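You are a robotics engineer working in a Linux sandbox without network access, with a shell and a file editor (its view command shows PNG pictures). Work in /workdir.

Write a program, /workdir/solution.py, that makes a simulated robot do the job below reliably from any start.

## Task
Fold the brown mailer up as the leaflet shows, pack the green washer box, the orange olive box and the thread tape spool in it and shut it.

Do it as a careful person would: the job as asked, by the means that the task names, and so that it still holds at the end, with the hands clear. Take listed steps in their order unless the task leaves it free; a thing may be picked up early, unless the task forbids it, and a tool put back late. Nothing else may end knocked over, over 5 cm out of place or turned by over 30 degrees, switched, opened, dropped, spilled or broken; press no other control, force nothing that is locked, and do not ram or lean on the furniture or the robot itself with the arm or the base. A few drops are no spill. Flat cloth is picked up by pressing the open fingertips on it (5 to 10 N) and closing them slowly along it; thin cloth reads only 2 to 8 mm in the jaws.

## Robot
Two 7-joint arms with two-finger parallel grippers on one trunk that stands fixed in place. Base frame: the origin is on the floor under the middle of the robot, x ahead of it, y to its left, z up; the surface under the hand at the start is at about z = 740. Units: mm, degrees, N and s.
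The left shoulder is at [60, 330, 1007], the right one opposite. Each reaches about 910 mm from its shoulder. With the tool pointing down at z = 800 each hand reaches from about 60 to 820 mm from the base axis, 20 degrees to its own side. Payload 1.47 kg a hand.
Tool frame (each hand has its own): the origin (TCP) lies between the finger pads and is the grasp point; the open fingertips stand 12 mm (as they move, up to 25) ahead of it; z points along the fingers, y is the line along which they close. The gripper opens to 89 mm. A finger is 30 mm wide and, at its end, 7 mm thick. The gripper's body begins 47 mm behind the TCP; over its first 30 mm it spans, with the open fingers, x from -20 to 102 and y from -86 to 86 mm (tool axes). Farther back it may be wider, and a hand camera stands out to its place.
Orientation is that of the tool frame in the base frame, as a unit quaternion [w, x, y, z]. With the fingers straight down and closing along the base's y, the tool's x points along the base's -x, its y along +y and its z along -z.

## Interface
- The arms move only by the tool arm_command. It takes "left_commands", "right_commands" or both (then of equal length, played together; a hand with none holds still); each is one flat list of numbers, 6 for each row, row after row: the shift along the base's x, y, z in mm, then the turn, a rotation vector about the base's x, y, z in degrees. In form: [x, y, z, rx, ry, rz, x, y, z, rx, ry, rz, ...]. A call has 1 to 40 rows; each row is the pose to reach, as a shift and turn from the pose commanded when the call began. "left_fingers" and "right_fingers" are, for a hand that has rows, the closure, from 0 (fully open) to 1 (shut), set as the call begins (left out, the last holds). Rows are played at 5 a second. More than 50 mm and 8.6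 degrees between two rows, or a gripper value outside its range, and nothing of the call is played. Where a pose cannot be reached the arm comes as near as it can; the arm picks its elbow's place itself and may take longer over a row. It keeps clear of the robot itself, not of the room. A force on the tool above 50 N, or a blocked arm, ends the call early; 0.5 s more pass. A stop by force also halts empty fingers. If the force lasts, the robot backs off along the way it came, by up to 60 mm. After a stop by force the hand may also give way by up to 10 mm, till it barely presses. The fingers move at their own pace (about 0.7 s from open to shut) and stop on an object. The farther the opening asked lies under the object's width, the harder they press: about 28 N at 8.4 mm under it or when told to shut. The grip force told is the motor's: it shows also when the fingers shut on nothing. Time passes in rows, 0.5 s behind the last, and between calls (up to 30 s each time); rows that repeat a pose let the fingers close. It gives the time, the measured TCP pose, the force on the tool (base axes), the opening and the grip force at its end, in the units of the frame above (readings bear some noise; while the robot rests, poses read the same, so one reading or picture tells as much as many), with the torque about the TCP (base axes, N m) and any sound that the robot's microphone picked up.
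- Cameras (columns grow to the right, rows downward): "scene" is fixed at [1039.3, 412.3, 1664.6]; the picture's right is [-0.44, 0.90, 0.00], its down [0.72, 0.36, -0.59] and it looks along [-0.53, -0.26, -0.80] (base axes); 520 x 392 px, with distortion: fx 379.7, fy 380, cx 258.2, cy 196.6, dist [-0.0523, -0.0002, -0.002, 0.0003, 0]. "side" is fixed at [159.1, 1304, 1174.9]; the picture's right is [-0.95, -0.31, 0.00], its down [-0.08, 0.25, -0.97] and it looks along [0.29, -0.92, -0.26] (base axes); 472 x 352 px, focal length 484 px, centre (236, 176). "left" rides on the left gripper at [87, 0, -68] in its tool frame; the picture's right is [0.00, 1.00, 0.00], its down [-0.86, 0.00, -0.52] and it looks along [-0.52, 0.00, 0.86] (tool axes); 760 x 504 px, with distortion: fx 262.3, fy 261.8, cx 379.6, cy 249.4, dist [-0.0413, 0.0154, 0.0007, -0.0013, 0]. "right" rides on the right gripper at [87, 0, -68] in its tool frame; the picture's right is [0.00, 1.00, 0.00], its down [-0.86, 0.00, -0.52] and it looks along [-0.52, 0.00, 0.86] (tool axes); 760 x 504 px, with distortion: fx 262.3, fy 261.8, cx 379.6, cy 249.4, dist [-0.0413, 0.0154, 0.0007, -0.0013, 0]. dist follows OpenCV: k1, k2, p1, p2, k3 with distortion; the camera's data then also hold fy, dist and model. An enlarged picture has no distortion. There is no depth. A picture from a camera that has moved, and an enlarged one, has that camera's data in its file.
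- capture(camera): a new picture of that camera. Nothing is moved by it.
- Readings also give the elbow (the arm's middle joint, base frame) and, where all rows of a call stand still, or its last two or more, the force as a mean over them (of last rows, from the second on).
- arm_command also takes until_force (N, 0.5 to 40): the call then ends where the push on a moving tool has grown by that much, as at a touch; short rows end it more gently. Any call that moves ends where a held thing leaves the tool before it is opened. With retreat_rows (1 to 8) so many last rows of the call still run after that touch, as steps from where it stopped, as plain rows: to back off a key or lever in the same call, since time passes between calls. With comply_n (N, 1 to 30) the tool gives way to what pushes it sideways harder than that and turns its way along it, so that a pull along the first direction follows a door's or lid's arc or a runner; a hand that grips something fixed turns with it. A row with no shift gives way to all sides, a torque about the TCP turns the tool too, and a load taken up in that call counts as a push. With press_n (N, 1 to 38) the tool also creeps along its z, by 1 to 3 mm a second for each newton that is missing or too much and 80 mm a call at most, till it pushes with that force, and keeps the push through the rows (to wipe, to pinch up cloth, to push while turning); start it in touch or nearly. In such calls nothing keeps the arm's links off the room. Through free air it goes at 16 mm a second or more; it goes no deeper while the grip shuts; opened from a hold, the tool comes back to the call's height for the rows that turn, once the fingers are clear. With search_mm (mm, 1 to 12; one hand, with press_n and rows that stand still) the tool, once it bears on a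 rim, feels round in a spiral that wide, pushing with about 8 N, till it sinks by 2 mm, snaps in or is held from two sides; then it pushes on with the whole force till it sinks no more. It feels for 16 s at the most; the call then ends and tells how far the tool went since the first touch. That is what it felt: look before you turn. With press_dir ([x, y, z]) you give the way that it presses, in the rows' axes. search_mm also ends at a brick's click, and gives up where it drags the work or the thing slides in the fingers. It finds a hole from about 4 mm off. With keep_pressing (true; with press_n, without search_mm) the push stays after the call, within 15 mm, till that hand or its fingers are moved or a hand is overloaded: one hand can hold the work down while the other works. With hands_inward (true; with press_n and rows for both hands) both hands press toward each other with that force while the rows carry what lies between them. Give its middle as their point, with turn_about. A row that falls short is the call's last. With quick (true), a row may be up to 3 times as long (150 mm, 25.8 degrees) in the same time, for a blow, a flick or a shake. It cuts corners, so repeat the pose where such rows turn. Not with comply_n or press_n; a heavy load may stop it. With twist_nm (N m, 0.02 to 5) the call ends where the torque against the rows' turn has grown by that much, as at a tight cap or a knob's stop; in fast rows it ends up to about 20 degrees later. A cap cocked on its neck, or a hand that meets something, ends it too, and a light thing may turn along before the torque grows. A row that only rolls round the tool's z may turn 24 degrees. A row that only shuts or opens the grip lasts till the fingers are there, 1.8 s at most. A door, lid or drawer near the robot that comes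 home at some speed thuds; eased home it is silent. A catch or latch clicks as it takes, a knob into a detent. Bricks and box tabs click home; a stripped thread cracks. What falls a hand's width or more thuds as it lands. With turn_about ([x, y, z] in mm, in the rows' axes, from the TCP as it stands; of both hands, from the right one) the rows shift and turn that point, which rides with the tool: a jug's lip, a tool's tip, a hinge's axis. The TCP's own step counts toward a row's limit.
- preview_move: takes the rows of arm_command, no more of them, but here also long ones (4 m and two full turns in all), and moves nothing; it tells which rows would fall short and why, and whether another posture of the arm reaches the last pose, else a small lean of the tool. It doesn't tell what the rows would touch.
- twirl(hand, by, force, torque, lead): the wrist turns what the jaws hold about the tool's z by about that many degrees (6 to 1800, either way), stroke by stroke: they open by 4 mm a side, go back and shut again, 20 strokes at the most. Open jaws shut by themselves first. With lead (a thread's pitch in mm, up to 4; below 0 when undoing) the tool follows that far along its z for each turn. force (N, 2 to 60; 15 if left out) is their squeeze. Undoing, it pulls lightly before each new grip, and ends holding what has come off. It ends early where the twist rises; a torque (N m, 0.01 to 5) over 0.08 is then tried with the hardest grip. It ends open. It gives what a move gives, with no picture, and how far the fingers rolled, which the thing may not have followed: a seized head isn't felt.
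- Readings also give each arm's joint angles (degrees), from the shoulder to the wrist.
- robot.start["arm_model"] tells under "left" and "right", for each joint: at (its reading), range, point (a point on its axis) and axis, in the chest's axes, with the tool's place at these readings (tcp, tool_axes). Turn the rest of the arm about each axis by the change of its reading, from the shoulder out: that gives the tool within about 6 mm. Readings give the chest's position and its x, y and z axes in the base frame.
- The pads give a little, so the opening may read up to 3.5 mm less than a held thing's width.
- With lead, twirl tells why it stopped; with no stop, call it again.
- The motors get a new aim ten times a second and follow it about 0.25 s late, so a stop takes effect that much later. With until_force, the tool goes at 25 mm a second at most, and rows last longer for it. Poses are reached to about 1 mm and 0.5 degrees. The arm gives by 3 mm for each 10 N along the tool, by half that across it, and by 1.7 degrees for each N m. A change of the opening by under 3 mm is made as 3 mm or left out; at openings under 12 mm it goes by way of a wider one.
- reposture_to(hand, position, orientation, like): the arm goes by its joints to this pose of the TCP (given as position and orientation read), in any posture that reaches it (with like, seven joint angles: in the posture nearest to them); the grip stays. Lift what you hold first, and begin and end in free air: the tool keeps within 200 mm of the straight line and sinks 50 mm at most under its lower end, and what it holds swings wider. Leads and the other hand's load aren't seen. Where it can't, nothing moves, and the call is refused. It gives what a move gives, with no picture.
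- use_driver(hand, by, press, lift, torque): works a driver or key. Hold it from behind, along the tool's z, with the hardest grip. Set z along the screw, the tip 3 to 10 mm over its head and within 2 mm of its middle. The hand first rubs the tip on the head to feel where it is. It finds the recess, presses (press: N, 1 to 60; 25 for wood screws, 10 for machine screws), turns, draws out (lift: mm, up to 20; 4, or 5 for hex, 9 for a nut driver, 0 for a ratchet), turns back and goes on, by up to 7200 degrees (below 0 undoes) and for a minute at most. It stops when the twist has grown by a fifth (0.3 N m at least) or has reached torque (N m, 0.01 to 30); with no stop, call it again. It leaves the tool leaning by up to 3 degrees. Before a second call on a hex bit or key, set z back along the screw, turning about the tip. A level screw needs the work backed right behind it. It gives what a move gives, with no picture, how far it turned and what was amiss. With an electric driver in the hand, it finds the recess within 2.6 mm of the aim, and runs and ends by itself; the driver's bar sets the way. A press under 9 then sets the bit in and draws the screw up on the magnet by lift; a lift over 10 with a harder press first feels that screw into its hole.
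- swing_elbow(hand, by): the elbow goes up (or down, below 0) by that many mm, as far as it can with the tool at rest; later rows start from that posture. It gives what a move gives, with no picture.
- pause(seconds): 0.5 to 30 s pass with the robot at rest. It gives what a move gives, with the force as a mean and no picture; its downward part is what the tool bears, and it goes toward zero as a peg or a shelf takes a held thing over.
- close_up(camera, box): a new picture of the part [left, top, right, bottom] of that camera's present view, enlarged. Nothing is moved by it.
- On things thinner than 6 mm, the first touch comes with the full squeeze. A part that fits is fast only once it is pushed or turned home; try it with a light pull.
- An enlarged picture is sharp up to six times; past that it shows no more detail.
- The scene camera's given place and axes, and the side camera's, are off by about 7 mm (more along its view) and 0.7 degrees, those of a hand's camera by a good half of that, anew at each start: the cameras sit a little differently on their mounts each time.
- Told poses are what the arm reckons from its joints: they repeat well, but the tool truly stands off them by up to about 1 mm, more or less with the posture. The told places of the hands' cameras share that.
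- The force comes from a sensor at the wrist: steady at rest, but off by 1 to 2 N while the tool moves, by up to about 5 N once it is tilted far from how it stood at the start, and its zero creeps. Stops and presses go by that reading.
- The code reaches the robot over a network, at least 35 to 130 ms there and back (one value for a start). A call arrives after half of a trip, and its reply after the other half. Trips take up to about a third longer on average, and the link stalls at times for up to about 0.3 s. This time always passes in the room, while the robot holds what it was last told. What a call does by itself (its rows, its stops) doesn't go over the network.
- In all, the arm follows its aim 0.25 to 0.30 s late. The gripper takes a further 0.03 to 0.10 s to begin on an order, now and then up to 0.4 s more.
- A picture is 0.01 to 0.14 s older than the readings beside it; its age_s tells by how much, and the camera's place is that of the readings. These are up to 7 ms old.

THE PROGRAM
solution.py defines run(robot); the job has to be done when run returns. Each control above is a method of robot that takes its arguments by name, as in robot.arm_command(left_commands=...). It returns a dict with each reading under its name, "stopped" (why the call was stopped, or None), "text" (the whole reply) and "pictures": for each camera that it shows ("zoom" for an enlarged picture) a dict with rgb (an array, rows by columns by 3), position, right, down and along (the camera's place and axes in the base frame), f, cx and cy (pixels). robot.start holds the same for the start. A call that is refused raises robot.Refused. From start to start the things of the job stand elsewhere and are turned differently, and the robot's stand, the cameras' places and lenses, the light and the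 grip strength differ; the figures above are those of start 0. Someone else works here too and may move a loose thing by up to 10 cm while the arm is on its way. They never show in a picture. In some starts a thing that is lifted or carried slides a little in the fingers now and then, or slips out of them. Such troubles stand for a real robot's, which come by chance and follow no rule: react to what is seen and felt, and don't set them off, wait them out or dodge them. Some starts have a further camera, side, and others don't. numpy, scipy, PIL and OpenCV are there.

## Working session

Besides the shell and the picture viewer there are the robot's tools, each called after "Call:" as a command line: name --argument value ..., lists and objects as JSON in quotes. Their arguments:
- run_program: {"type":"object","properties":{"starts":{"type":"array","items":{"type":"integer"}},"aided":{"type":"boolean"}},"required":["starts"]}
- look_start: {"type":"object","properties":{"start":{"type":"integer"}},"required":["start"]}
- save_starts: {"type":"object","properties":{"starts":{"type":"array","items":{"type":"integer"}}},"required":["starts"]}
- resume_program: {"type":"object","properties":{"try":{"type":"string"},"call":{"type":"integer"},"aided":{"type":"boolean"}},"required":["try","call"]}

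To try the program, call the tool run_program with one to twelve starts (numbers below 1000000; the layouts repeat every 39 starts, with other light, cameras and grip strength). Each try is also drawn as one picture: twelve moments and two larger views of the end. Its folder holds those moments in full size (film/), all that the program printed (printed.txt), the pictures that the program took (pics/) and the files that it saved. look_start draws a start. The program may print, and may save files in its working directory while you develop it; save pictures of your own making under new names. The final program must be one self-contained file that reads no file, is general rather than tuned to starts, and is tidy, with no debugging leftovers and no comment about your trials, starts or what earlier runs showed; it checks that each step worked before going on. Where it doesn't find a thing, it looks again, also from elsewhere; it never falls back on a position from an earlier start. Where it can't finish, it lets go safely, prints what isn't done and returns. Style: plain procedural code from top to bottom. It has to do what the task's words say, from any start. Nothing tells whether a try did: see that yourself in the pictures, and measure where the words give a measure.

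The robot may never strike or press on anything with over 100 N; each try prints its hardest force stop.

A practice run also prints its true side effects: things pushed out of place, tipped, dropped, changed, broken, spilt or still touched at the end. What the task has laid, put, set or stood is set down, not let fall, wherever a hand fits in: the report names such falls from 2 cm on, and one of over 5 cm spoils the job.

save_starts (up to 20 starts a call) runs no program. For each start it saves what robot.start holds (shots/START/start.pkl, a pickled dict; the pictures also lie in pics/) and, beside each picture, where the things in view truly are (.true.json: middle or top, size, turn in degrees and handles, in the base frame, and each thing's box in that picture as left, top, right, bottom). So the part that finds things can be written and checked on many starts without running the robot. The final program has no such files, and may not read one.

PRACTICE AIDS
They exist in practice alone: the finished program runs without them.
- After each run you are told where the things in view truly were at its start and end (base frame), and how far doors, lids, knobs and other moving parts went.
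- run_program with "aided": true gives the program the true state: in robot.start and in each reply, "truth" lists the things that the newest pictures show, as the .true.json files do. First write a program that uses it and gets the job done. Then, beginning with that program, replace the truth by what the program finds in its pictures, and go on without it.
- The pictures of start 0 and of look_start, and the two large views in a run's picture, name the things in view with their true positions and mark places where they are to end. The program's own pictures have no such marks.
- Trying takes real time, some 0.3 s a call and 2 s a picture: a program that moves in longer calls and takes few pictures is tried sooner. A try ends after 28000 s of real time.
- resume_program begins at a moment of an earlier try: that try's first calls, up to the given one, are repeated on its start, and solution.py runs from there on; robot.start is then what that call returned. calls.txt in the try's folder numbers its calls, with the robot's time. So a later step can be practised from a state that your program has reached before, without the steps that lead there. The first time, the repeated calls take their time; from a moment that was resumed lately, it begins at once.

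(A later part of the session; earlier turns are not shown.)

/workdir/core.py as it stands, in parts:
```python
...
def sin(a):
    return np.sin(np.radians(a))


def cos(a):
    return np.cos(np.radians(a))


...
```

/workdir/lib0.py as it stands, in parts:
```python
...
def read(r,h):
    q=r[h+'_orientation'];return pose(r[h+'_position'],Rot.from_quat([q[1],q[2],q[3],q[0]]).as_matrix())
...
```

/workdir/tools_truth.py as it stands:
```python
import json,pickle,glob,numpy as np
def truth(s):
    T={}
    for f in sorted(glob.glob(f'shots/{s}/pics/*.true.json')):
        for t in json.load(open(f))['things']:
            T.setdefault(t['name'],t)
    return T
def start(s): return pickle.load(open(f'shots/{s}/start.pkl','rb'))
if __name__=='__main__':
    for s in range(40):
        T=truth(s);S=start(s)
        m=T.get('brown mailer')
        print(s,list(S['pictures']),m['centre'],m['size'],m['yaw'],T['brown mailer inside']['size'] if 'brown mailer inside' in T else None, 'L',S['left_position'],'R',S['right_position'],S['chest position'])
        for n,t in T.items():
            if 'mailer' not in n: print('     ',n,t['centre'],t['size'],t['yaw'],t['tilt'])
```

```bash
cd /workdir; python3 - <<'E'
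from tools_truth import *
for s in range(39):
    T=truth(s);S=start(s)
    m=T.get('brown mailer')
    print(s,len(S['pictures']),m['centre'][:2],m['yaw'],'L',np.round(S['left_position']).astype(int),'R',np.round(S['right_position']).astype(int),' '.join(f"{n[0]}{[int(v) for v in t['centre'][:2]]}{t['yaw']:.0f}" for n,t in sorted(T.items()) if 'mailer' not in n))
S=start(3);print([k for k in S]);print(S['text'][:1500]); print({k:(v if k!='rgb' else v.shape) for k,v in S['pictures']['left'].items()})
E
```

```text
0 4 [509.0, 78.0] -107.0 L [499 402 984] R [463 -21 982] g[501, 472]45 o[632, 449]24 t[474, -310]113
1 4 [626.0, -73.0] 91.0 L [ 371  125 1081] R [ 568 -273 1008] g[619, 235]-5 o[496, 157]46 t[568, -460]63
2 4 [604.0, 66.0] -24.0 L [ 380  263 1082] R [ 456  -74 1016] g[547, 474]-161 o[464, 318]-79 t[490, -211]-110
3 4 [549.0, -19.0] -109.0 L [ 442  138 1047] R [ 423 -187 1006] g[493, 258]-72 o[748, 134]124 t[534, -356]-61
4 4 [531.0, 43.0] -119.0 L [ 559  354 1026] R [ 386  -65 1077] g[458, 383]31 o[779, 275]-159 t[621, -317]121
5 4 [505.0, -24.0] -111.0 L [ 368  136 1075] R [ 471 -238  990] g[708, 227]-29 o[455, 194]77 t[734, -260]-155
6 4 [520.0, -64.0] -102.0 L [482 230 978] R [ 408 -219 1059] g[707, 197]38 o[633, 304]-132 t[544, -348]42
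7 4 [558.0, 92.0] -106.0 L [ 371  277 1076] R [ 382  -90 1064] g[809, 293]95 o[702, 380]-108 t[635, -369]66
8 4 [489.0, 69.0] -85.0 L [ 438  260 1017] R [ 457  -72 1046] g[615, 315]-24 o[511, 406]-56 t[578, -208]-56
9 4 [480.0, 69.0] -88.0 L [ 474  398 1074] R [ 461  -41 1014] g[571, 431]-81 o[678, 301]98 t[603, -138]-133
10 4 [453.0, 20.0] -97.0 L [ 379  265 1060] R [ 442 -136 1021] g[405, 371]-17 o[647, 237]-110 t[420, -300]-117
11 4 [589.0, 102.0] -63.0 L [ 382  261 1082] R [ 455  -86 1050] g[511, 393]43 o[714, 420]-170 t[566, -216]134
12 4 [640.0, -28.0] 121.0 L [ 488  271 1002] R [ 426 -184 1058] g[444, 304]111 o[662, 274]-108 t[502, -292]83
13 4 [546.0, -107.0] -98.0 L [442 137 999] R [ 433 -164 1024] g[506, 193]143 o[581, 385]-18 t[639, -365]-156
14 4 [555.0, -43.0] -109.0 L [ 427  180 1042] R [ 415 -204 1044] g[510, 220]59 o[762, 121]136 t[663, -297]-171
15 4 [592.0, -126.0] -89.0 L [ 377  108 1077] R [ 414 -207 1077] g[612, 213]-118 o[497, 248]104 t[675, -478]-50
16 4 [484.0, 11.0] -81.0 L [ 414  207 1080] R [ 384  -80 1056] g[501, 378]117 o[654, 259]175 t[534, -312]70
17 4 [560.0, 77.0] -94.0 L [440 303 984] R [ 389  -46 1069] g[483, 517]-149 o[706, 261]99 t[602, -230]-15
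18 4 [501.0, 13.0] -100.0 L [ 423  263 1014] R [ 451 -105  975] g[463, 330]-95 o[660, 240]58 t[541, -308]62
19 4 [487.0, 201.0] -100.0 L [ 442  480 1050] R [ 459   61 1001] g[473, 513]-25 o[601, 513]83 t[579, -74]162
20 4 [497.0, -89.0] -114.0 L [ 446  124 1021] R [ 597 -283  987] g[398, 117]96 o[623, 243]-37 t[436, -473]-175
21 4 [667.0, 11.0] 123.0 L [ 418  198 1082] R [ 432 -166 1034] g[680, 238]-161 o[548, 353]167 t[725, -322]-111
22 4 [535.0, 79.0] -97.0 L [462 260 993] R [ 445 -126 1062] g[684, 302]-180 o[588, 421]47 t[570, -223]-6
23 4 [512.0, 35.0] -63.0 L [ 396  241 1082] R [ 384  -79 1080] g[530, 330]10 o[669, 334]-178 t[671, -235]-46
24 4 [517.0, -69.0] -105.0 L [ 432  165 1062] R [ 413 -210 1060] g[684, 133]148 o[603, 285]-115 t[600, -374]33
25 4 [492.0, 127.0] -71.0 L [ 434  472 1001] R [ 460  -52 1002] g[467, 437]-82 o[702, 371]143 t[420, -94]87
26 4 [441.0, 74.0] -111.0 L [484 286 990] R [ 377 -105 1070] g[415, 334]44 o[616, 352]157 t[512, -305]-139
27 4 [489.0, 117.0] -101.0 L [ 365  284 1082] R [ 491  -20 1031] g[530, 471]-136 o[660, 270]-78 t[612, -190]-31
28 4 [545.0, 220.0] 129.0 L [368 433 997] R [ 391   30 1073] g[326, 439]-103 o[500, 411]-65 t[585, -235]35
29 4 [602.0, -3.0] -54.0 L [ 419  197 1079] R [ 435 -159 1034] g[762, 241]44 o[697, 354]139 t[608, -342]-26
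30 4 [422.0, 22.0] -98.0 L [570 320 992] R [ 444 -129 1037] g[346, 360]-110 o[558, 215]54 t[448, -351]-153
31 4 [626.0, 163.0] 103.0 L [ 450  388 1034] R [ 463    1 1033] g[482, 297]17 o[491, 446]64 t[555, -161]30
32 4 [457.0, 11.0] -118.0 L [ 378  267 1082] R [ 444 -129 1010] g[459, 287]-101 o[548, 378]-113 t[486, -278]-28
33 4 [572.0, 18.0] 148.0 L [589 297 979] R [ 436 -155 1046] g[641, 250]-52 o[612, 343]171 t[397, -373]-151
34 4 [414.0, 20.0] -99.0 L [ 480  375 1073] R [ 440 -144 1046] g[568, 206]-175 o[390, 451]106 t[439, -276]5
35 4 [622.0, 32.0] 134.0 L [ 414  206 1050] R [ 450 -110 1039] g[481, 362]100 o[602, 366]-87 t[462, -431]66
36 4 [451.0, -115.0] -76.0 L [536 160 972] R [ 592 -284  998] g[420, 234]50 o[692, 245]45 t[504, -435]108
37 4 [545.0, 115.0] -83.0 L [ 465  441 1031] R [ 454  -91 1051] g[639, 486]-50 o[492, 386]-169 t[498, -220]23
38 4 [545.0, 97.0] -84.0 L [ 405  224 1047] R [ 440 -143 1025] g[799, 259]115 o[632, 382]-143 t[688, -271]-86
['stopped', 'text', 'time', 'left_position', 'left_orientation', 'left_wrist_force', 'left_wrist_torque', 'left_opening', 'left_finger_force', 'left_joint angles', 'left_elbow', 'right_position', 'right_orientation', 'right_wrist_force', 'right_wrist_torque', 'right_opening', 'right_finger_force', 'right_joint angles', 'right_elbow', 'chest position', 'chest axes', 'pictures', 'arm_model']
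time: 0.0
left_position: [441.7, 138.5, 1047.2]
left_orientation: [0.0, 0.0, 1.0, -0.001]
left_wrist_force: [0.0, 0.0, 0.0]
left_wrist_torque: [0.0, 0.0, 0.0]
left_opening: 88.8
left_finger_force: 0.0
left_joint angles: [46.1, -10.8, -17.7, 114.7, -3.3, 75.6, -150.5]
left_elbow: [68.1, 344.9, 1304.0]
right_position: [423.3, -186.9, 1005.9]
right_orientation: [0.0, 0.0, 1.0, 0.0]
right_wrist_force: [0.0, 0.0, 0.0]
right_wrist_torque: [0.0, 0.0, 0.0]
right_opening: 88.8
right_finger_force: 0.0
right_joint angles: [81.4, -28.1, -50.5, 126.5, -22.3, 73.5, -139.0]
right_elbow: [83.9, -443.1, 1281.0]
chest position: [0.1, 0.1, 1007.2]
chest axes: [[1.0, -0.0002, 0.0], [0.0002, 1.0, 0.0], [0.0, 0.0, 1.0]]
{'position': array([ 355.4,  137.7, 1112.8]), 'right': array([ 6.0e-04,  1.0e+00, -2.7e-03]), 'down': array([8.567e-01, 8.000e-04, 5.159e-01]), 'along': array([ 0.5159, -0.0025, -0.8567]), 'f': 262.3, 'cx': 379.6, 'cy': 249.4, 'fy': 261.8, 'dist': array([-0.0413,  0.0154,  0.0007, -0.0013,  0.    ]), 'model': 'radial', 'age_s': 0.112, 'rgb': (504, 760, 3)}
```

```bash
cd /workdir
cat > c1.py <<'E'
from tools_truth import *
import cv2
from PIL import Image
ims=[]
for s in (1,2,5,7,10,13,21,28,30,33,36,38):
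    S=start(s);im=S['pictures']['right']['rgb']
    ims.append(cv2.resize(im,(456,302),interpolation=cv2.INTER_AREA))
Image.fromarray(np.vstack([np.hstack(ims[i:i+4]) for i in range(0,12,4)])).save('v/a.png')
E
python3 c1.py
```

```text
(no output)
```

View /workdir/v/a.png

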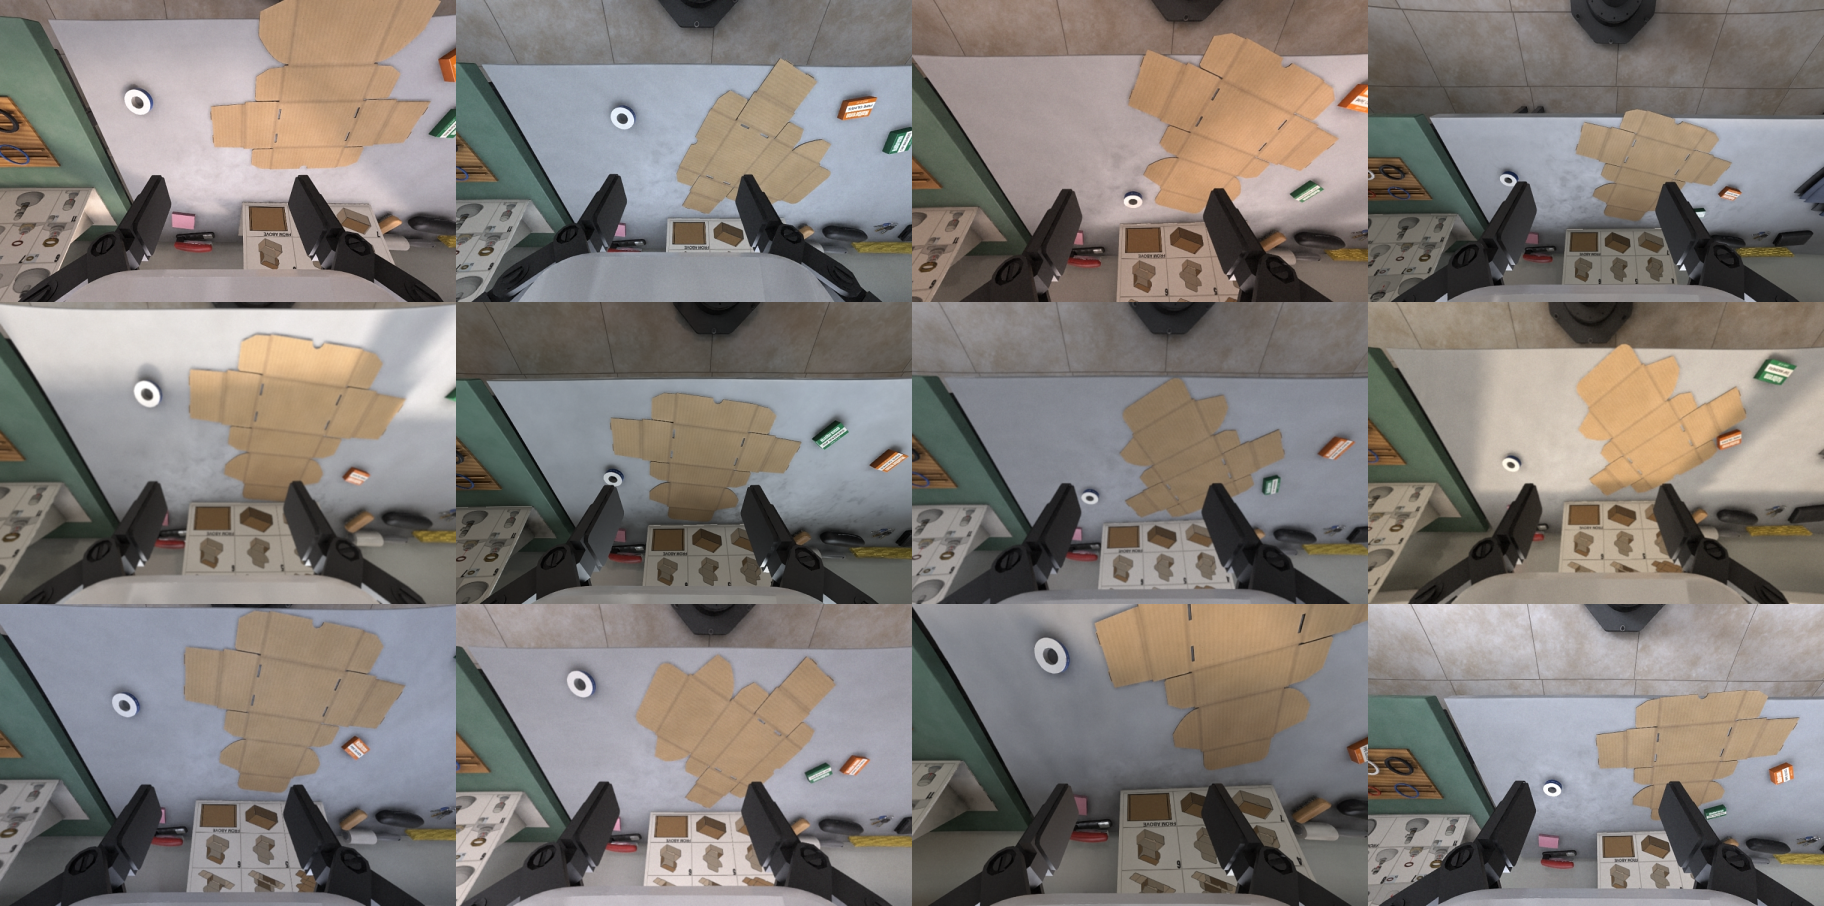

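```bash
cd /workdir; cat > c1.py <<'E'
from tools_truth import *
import cv2
from PIL import Image
np.set_printoptions(suppress=True,linewidth=200,precision=2)
def proj(c,P):
    P=np.asarray(P,float)-c['position'];d=P@c['along'];x=P@c['right']/d;y=P@c['down']/d
    k1,k2,p1,p2,k3=c['dist'];r=x*x+y*y;g=1+k1*r+k2*r*r
    return np.stack([c['cx']+c['f']*(x*g+2*p1*x*y+p2*(r+2*x*x)),c['cy']+c['fy']*(y*g+p1*(r+2*y*y)+2*p2*x*y)],-1)
def samp(c,P):
    uv=np.round(proj(c,P)).astype(int);ok=(uv[:,0]>=0)&(uv[:,0]<760)&(uv[:,1]>=0)&(uv[:,1]<290)
    im=cv2.GaussianBlur(c['rgb'],(0,0),.8).astype(float)+1
    v=im[uv[ok,1],uv[ok,0]];return v
def ch(v): return np.stack([np.log(v[:,0]/v[:,2]),np.log(v[:,1]**2/v[:,0]/v[:,2])],1)
rng=np.random.default_rng(0)
for s in range(39):
    T=truth(s);S=start(s);m=T['brown mailer'];a=np.radians(m['yaw']);R=np.array([[np.cos(a),-np.sin(a)],[np.sin(a),np.cos(a)]])
    c=S['pictures']['right']
    P=np.c_[rng.uniform([-75,-100],[75,220],(500,2))@R.T+m['centre'][:2],np.full(500,743)]
    v=samp(c,P);t=np.array(T['thread tape spool']['centre'])
    w=samp(c,np.c_[rng.uniform([450,-330],[700,-150],(500,2)),np.full(500,740)])
    f=samp(c,np.c_[rng.uniform([200,-400],[280,300],(500,2)),np.full(500,740)])
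    w0=np.median(ch(w),0)
    print(s,'table',np.median(w,0).astype(int),w0,'card',np.median(v,0).astype(int),np.percentile(ch(v)-w0,[5,50,95],axis=0).T.ravel(),'floor',np.percentile(ch(f)-w0,[50,95],axis=0).T.ravel() if len(f) else '')
E
python3 c1.py
```

```text
0 table [147 149 162] [-0.1  -0.07] card [162 138 112] [0.43 0.46 0.48 0.08 0.1  0.13] floor 
1 table [211 176 139] [0.45 0.  ] card [192 155 123] [-0.02  0.01  0.05  0.01  0.02  0.04] floor 
2 table [163 173 187] [-0.14 -0.02] card [173 154 126] [0.43 0.45 0.47 0.08 0.1  0.12] floor 
3 table [146 142 148] [-0.04 -0.04] card [158 132 102] [0.45 0.47 0.49 0.09 0.11 0.12] floor [0.18 0.23 0.01 0.03]
4 table [177 178 187] [-0.06 -0.04] card [177 150 119] [0.44 0.46 0.47 0.09 0.11 0.12] floor [0.14 0.21 0.01 0.03]
5 table [179 162 160] [ 0.1  -0.07] card [204 157 117] [0.43 0.45 0.48 0.08 0.1  0.12] floor 
6 table [173 158 126] [0.39 0.05] card [192 160 123] [0.03 0.06 0.08 0.01 0.02 0.04] floor [-0.24 -0.17 -0.06 -0.04]
7 table [167 172 183] [-0.09 -0.03] card [171 148 119] [0.43 0.45 0.47 0.08 0.1  0.12] floor [0.18 0.28 0.01 0.03]
8 table [169 174 194] [-0.15 -0.07] card [172 149 127] [0.43 0.45 0.49 0.08 0.09 0.11] floor 
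9 table [175 166 168] [ 0.04 -0.06] card [182 145 110] [0.44 0.47 0.48 0.09 0.11 0.13] floor 
10 table [162 162 166] [-0.03 -0.02] card [173 146 111] [0.45 0.48 0.5  0.09 0.11 0.12] floor [0.17 0.24 0.02 0.04]
11 table [205 197 190] [ 0.08 -0.  ] card [218 175 128] [0.43 0.45 0.47 0.08 0.1  0.11] floor [0.15 0.23 0.02 0.08]
12 table [132 142 158] [-0.24  0.02] card [133 127 108] [0.43 0.45 0.47 0.07 0.09 0.12] floor [ 0.12  0.22 -0.    0.04]
13 table [141 130 104] [0.36 0.1 ] card [142 125  99] [-0.01  0.01  0.04 -0.01  0.01  0.02] floor [-0.17 -0.11 -0.09 -0.05]
14 table [240 208 192] [ 0.09 -0.01] card [243 198 149] [0.38 0.4  0.42 0.07 0.09 0.1 ] floor [0.11 0.21 0.01 0.05]
15 table [146 129 112] [ 0.27 -0.  ] card [147 127 109] [-0.    0.02  0.04 -0.01  0.01  0.03] floor [-0.32 -0.23 -0.08 -0.05]
16 table [180 180 200] [-0.13 -0.08] card [184 157 133] [0.43 0.44 0.46 0.08 0.09 0.1 ] floor [0.13 0.2  0.01 0.02]
17 table [152 154 167] [-0.1  -0.07] card [155 131 106] [0.45 0.47 0.5  0.08 0.1  0.13] floor [0.23 0.35 0.06 0.13]
18 table [164 168 182] [-0.11 -0.05] card [163 141 115] [0.44 0.46 0.48 0.09 0.11 0.13] floor 
19 table [136 143 148] [-0.08  0.01] card [151 133 104] [0.43 0.46 0.48 0.08 0.1  0.12] floor 
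20 table [132 115 101] [0.46 0.02] card [214 168 126] [0.02 0.07 0.09 0.01 0.04 0.06] floor 
21 table [137 139 147] [-0.08 -0.03] card [139 118  94] [0.45 0.47 0.48 0.08 0.1  0.12] floor [0.14 0.22 0.01 0.03]
22 table [163 172 184] [-0.13 -0.01] card [167 148 121] [0.43 0.45 0.47 0.08 0.1  0.12] floor [0.14 0.21 0.01 0.04]
23 table [146 142 141] [ 0.04 -0.01] card [165 133  96] [0.48 0.5  0.52 0.09 0.12 0.13] floor [0.14 0.22 0.02 0.05]
24 table [172 153 124] [0.35 0.05] card [177 151 121] [0.02 0.03 0.05 0.01 0.02 0.04] floor [-0.28 -0.21 -0.07 -0.05]
25 table [152 152 156] [-0.02 -0.03] card [161 134 103] [0.45 0.47 0.49 0.09 0.11 0.13] floor 
26 table [141 144 144] [0.   0.03] card [214 178 129] [0.46 0.49 0.52 0.07 0.11 0.13] floor [0.14 0.21 0.02 0.05]
27 table [151 162 170] [-0.12  0.02] card [164 147 117] [0.43 0.46 0.49 0.08 0.1  0.12] floor 
28 table [205 193 179] [0.13 0.01] card [221 175 123] [0.43 0.45 0.47 0.08 0.1  0.12] floor [0.11 0.22 0.02 0.05]
29 table [215 207 214] [ 0.   -0.07] card [212 172 137] [0.42 0.44 0.45 0.08 0.09 0.1 ] floor [0.13 0.23 0.01 0.03]
30 table [147 153 170] [-0.15 -0.07] card [156 136 114] [0.44 0.46 0.48 0.08 0.1  0.13] floor [0.08 0.2  0.   0.03]
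31 table [169 163 174] [-0.03 -0.1 ] card [244 193 153] [0.46 0.5  0.52 0.08 0.1  0.12] floor 
32 table [172 173 181] [-0.06 -0.02] card [183 157 124] [0.44 0.46 0.47 0.09 0.1  0.12] floor [0.15 0.24 0.01 0.05]
33 table [176 170 180] [-0.05 -0.06] card [176 147 117] [0.44 0.46 0.48 0.08 0.1  0.12] floor [0.14 0.21 0.01 0.03]
34 table [157 161 170] [-0.08 -0.03] card [152 131 103] [0.45 0.47 0.49 0.09 0.11 0.13] floor [0.13 0.44 0.01 0.08]
35 table [151 146 149] [ 0.01 -0.05] card [150 122  93] [0.46 0.48 0.5  0.09 0.11 0.13] floor [ 0.15  0.27 -0.01  0.02]
36 table [127 125 109] [0.41 0.06] card [146 123  94] [-0.01  0.04  0.08 -0.01  0.02  0.04] floor 
37 table [239 231 228] [ 0.05 -0.03] card [250 204 155] [0.42 0.43 0.44 0.08 0.09 0.1 ] floor [0.1  0.16 0.   0.05]
38 table [178 184 198] [-0.1  -0.05] card [179 153 124] [0.45 0.47 0.48 0.08 0.1  0.13] floor [0.13 0.2  0.01 0.02]
```

```bash
cd /workdir; ls runs/026_start16/pics runs/003_start4/pics runs/004_start4/pics | head -80; ls runs/*/pics/*left.png runs/*/pics/*right.png | grep -v 000_ | head -40
```

```text
runs/003_start4/pics:
000_left.json
000_left.png
000_right.json
000_right.png
000_scene.json
000_scene.png
000_side.json
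000_side.png
001_zoom.json
001_zoom.png
002_zoom.json
002_zoom.png
003_zoom.json
003_zoom.png
004_right.json
004_right.png

runs/004_start4/pics:
000_left.json
000_left.png
000_right.json
000_right.png
000_scene.json
000_scene.png
000_side.json
000_side.png
001_zoom.json
001_zoom.png
002_zoom.json
002_zoom.png
003_zoom.json
003_zoom.png
004_zoom.json
004_zoom.png
005_zoom.json
005_zoom.png
006_zoom.json
006_zoom.png
007_zoom.json
007_zoom.png
008_zoom.json
008_zoom.png
009_zoom.json
009_zoom.png
010_zoom.json
010_zoom.png

runs/026_start16/pics:
180_zoom.json
180_zoom.png
182_zoom.json
182_zoom.png
184_zoom.json
184_zoom.png
185_zoom.json
185_zoom.png
193_zoom.json
193_zoom.png
195_zoom.json
195_zoom.png
200_zoom.json
200_zoom.png
204_zoom.json
204_zoom.png
208_zoom.json
208_zoom.png
209_zoom.json
209_zoom.png
210_left.json
210_left.png
211_right.json
211_right.png
runs/003_start4/pics/004_right.png
runs/005_start16/pics/003_right.png
runs/005_start16/pics/007_right.png
runs/005_start16/pics/010_right.png
runs/005_start16/pics/014_right.png
runs/005_start16/pics/017_right.png
runs/005_start16/pics/022_right.png
runs/026_start16/pics/210_left.png
runs/026_start16/pics/211_right.png
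runs/027_start16/pics/213_right.png
runs/028_start16/pics/214_right.png
runs/029_start16/pics/214_right.png
```

```bash
cd /workdir; python3 - <<'E'
import cv2,numpy as np
from PIL import Image
rows=[]
for f in ['runs/026_start16/pics/210_left.png','runs/028_start16/pics/214_right.png']:
    im=np.array(Image.open(f).convert('RGB'));L=np.log(cv2.GaussianBlur(im.astype(np.float32),(0,0),.7)+4)
    a=L[...,0]-L[...,2];b=2*L[...,1]-L[...,0]-L[...,2]
    A=cv2.applyColorMap(np.clip((a+.3)*200,0,255).astype(np.uint8),cv2.COLORMAP_TURBO)[...,::-1]
    rows.append(np.hstack([im,A]))
Image.fromarray(np.vstack(rows)).save('v/a.png')
E
```

```text
(no output)
```

View /workdir/v/a.png

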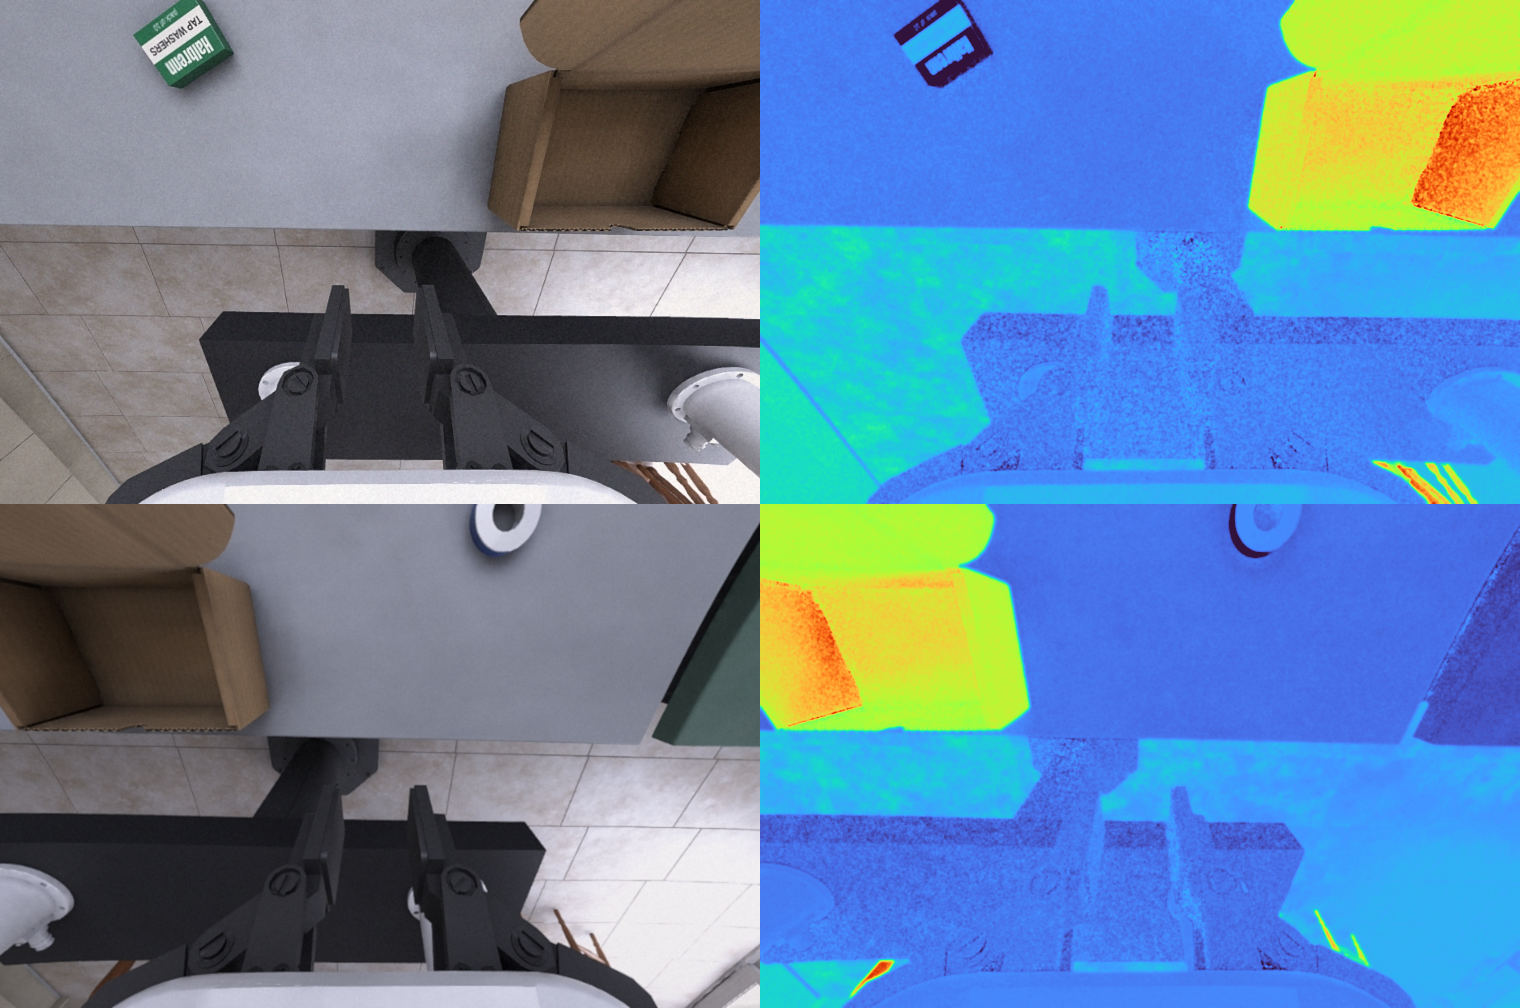

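```bash
cd /workdir; cat > c2.py <<'E'
exec(open('c1.py').read().split('rng=')[0])
rows=[]
for name,cam in (('thread tape spool','right'),('green washer box','left'),('orange olive box','left')):
    r1=[];r2=[];r3=[]
    for s in (0,1,5,10,14,21,26,28,31,36,37,33):
        T=truth(s);c=start(s)['pictures'][cam];u,v=np.round(proj(c,T[name]['centre'])).astype(int)
        im=np.pad(c['rgb'],((300,300),(300,300),(0,0)))[v+300-38:v+338,u+300-38:u+338]
        L=np.log(cv2.GaussianBlur(im.astype(np.float32),(0,0),.7)+4);a=L[...,0]-L[...,2];b=2*L[...,1]-L[...,0]-L[...,2]
        a-=np.median(a);b-=np.median(b)
        z=lambda q:cv2.resize(q,(152,152),interpolation=cv2.INTER_NEAREST)
        r1.append(z(im));r2.append(z(cv2.applyColorMap(np.clip(128+a*80,0,255).astype(np.uint8),cv2.COLORMAP_TURBO)[...,::-1].copy()))
        k=np.argsort(-(a*a+b*b).ravel())[:250];print(name[:6],s,np.percentile(a.ravel()[k],[10,50,90]),np.percentile(b.ravel()[k],[10,50,90]))
    rows+=[np.hstack(r1),np.hstack(r2)]
Image.fromarray(np.vstack(rows)).save('v/a.png')
E
python3 c2.py
```

```text
thread 0 [-0.92 -0.79 -0.63] [-0.23 -0.18 -0.13]
thread 1 [-0.68 -0.37 -0.17] [-0.23 -0.17 -0.08]
thread 5 [-0.51 -0.27  0.45] [-0.24 -0.13  0.11]
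thread 10 [-0.24 -0.13  0.11] [-0.12 -0.08  0.03]
thread 14 [-0.35  0.17  0.47] [-0.14  0.01  0.1 ]
thread 21 [-0.44 -0.17  0.13] [-0.16 -0.08  0.03]
thread 26 [-0.37 -0.17  0.17] [-0.15 -0.07  0.05]
thread 28 [-0.47 -0.14  0.1 ] [-0.21 -0.07  0.03]
thread 31 [-0.38 -0.12  0.11] [-0.22 -0.1  -0.01]
thread 36 [-0.55 -0.39 -0.22] [-0.2  -0.16 -0.1 ]
thread 37 [-0.28 -0.11  0.1 ] [-0.17 -0.06  0.03]
thread 33 [-0.48 -0.32 -0.15] [-0.18 -0.15 -0.08]
green  0 [-0.36 -0.3  -0.26] [0.9  1.   1.12]
green  1 [-0.09 -0.03  0.2 ] [0.01 0.17 0.46]
green  5 [-0.14  0.43  0.44] [0.08 0.09 0.67]
green  10 [-0.3  -0.23 -0.18] [0.78 0.86 1.05]
green  14 [-0.2  -0.17 -0.08] [0.56 0.69 0.79]
green  21 [-0.19  0.45  0.46] [0.09 0.11 0.73]
green  26 [-0.3  -0.27 -0.23] [1.02 1.08 1.16]
green  28 [-0.32 -0.28 -0.24] [0.94 1.03 1.13]
green  31 [-0.34 -0.26 -0.22] [0.79 0.88 1.06]
green  36 [-0.4  -0.37 -0.33] [1.08 1.14 1.2 ]
green  37 [-0.16 -0.11 -0.09] [0.37 0.5  0.75]
green  33 [-0.15 -0.11 -0.08] [0.37 0.44 0.56]
orange 0 [0.42 0.71 1.18] [-0.15 -0.11 -0.03]
orange 1 [0.33 0.4  0.63] [-0.16 -0.04  0.07]
orange 5 [0.46 0.71 1.1 ] [-0.13  0.02  0.06]
orange 10 [0.22 0.48 1.23] [-0.13 -0.08 -0.02]
orange 14 [0.46 0.78 1.35] [-0.13 -0.05  0.11]
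orange 21 [0.61 0.81 1.13] [-0.14 -0.1  -0.05]
orange 26 [0.85 1.01 1.34] [-0.09  0.01  0.11]
orange 28 [0.33 0.65 1.06] [-0.15 -0.11 -0.01]
orange 31 [0.59 0.71 0.97] [-0.11  0.08  0.11]
orange 36 [0.66 1.   1.31] [-0.17 -0.08  0.03]
orange 37 [0.8  0.93 1.06] [0.04 0.12 0.19]
orange 33 [0.81 0.93 1.05] [-0.12 -0.05 -0.01]
```

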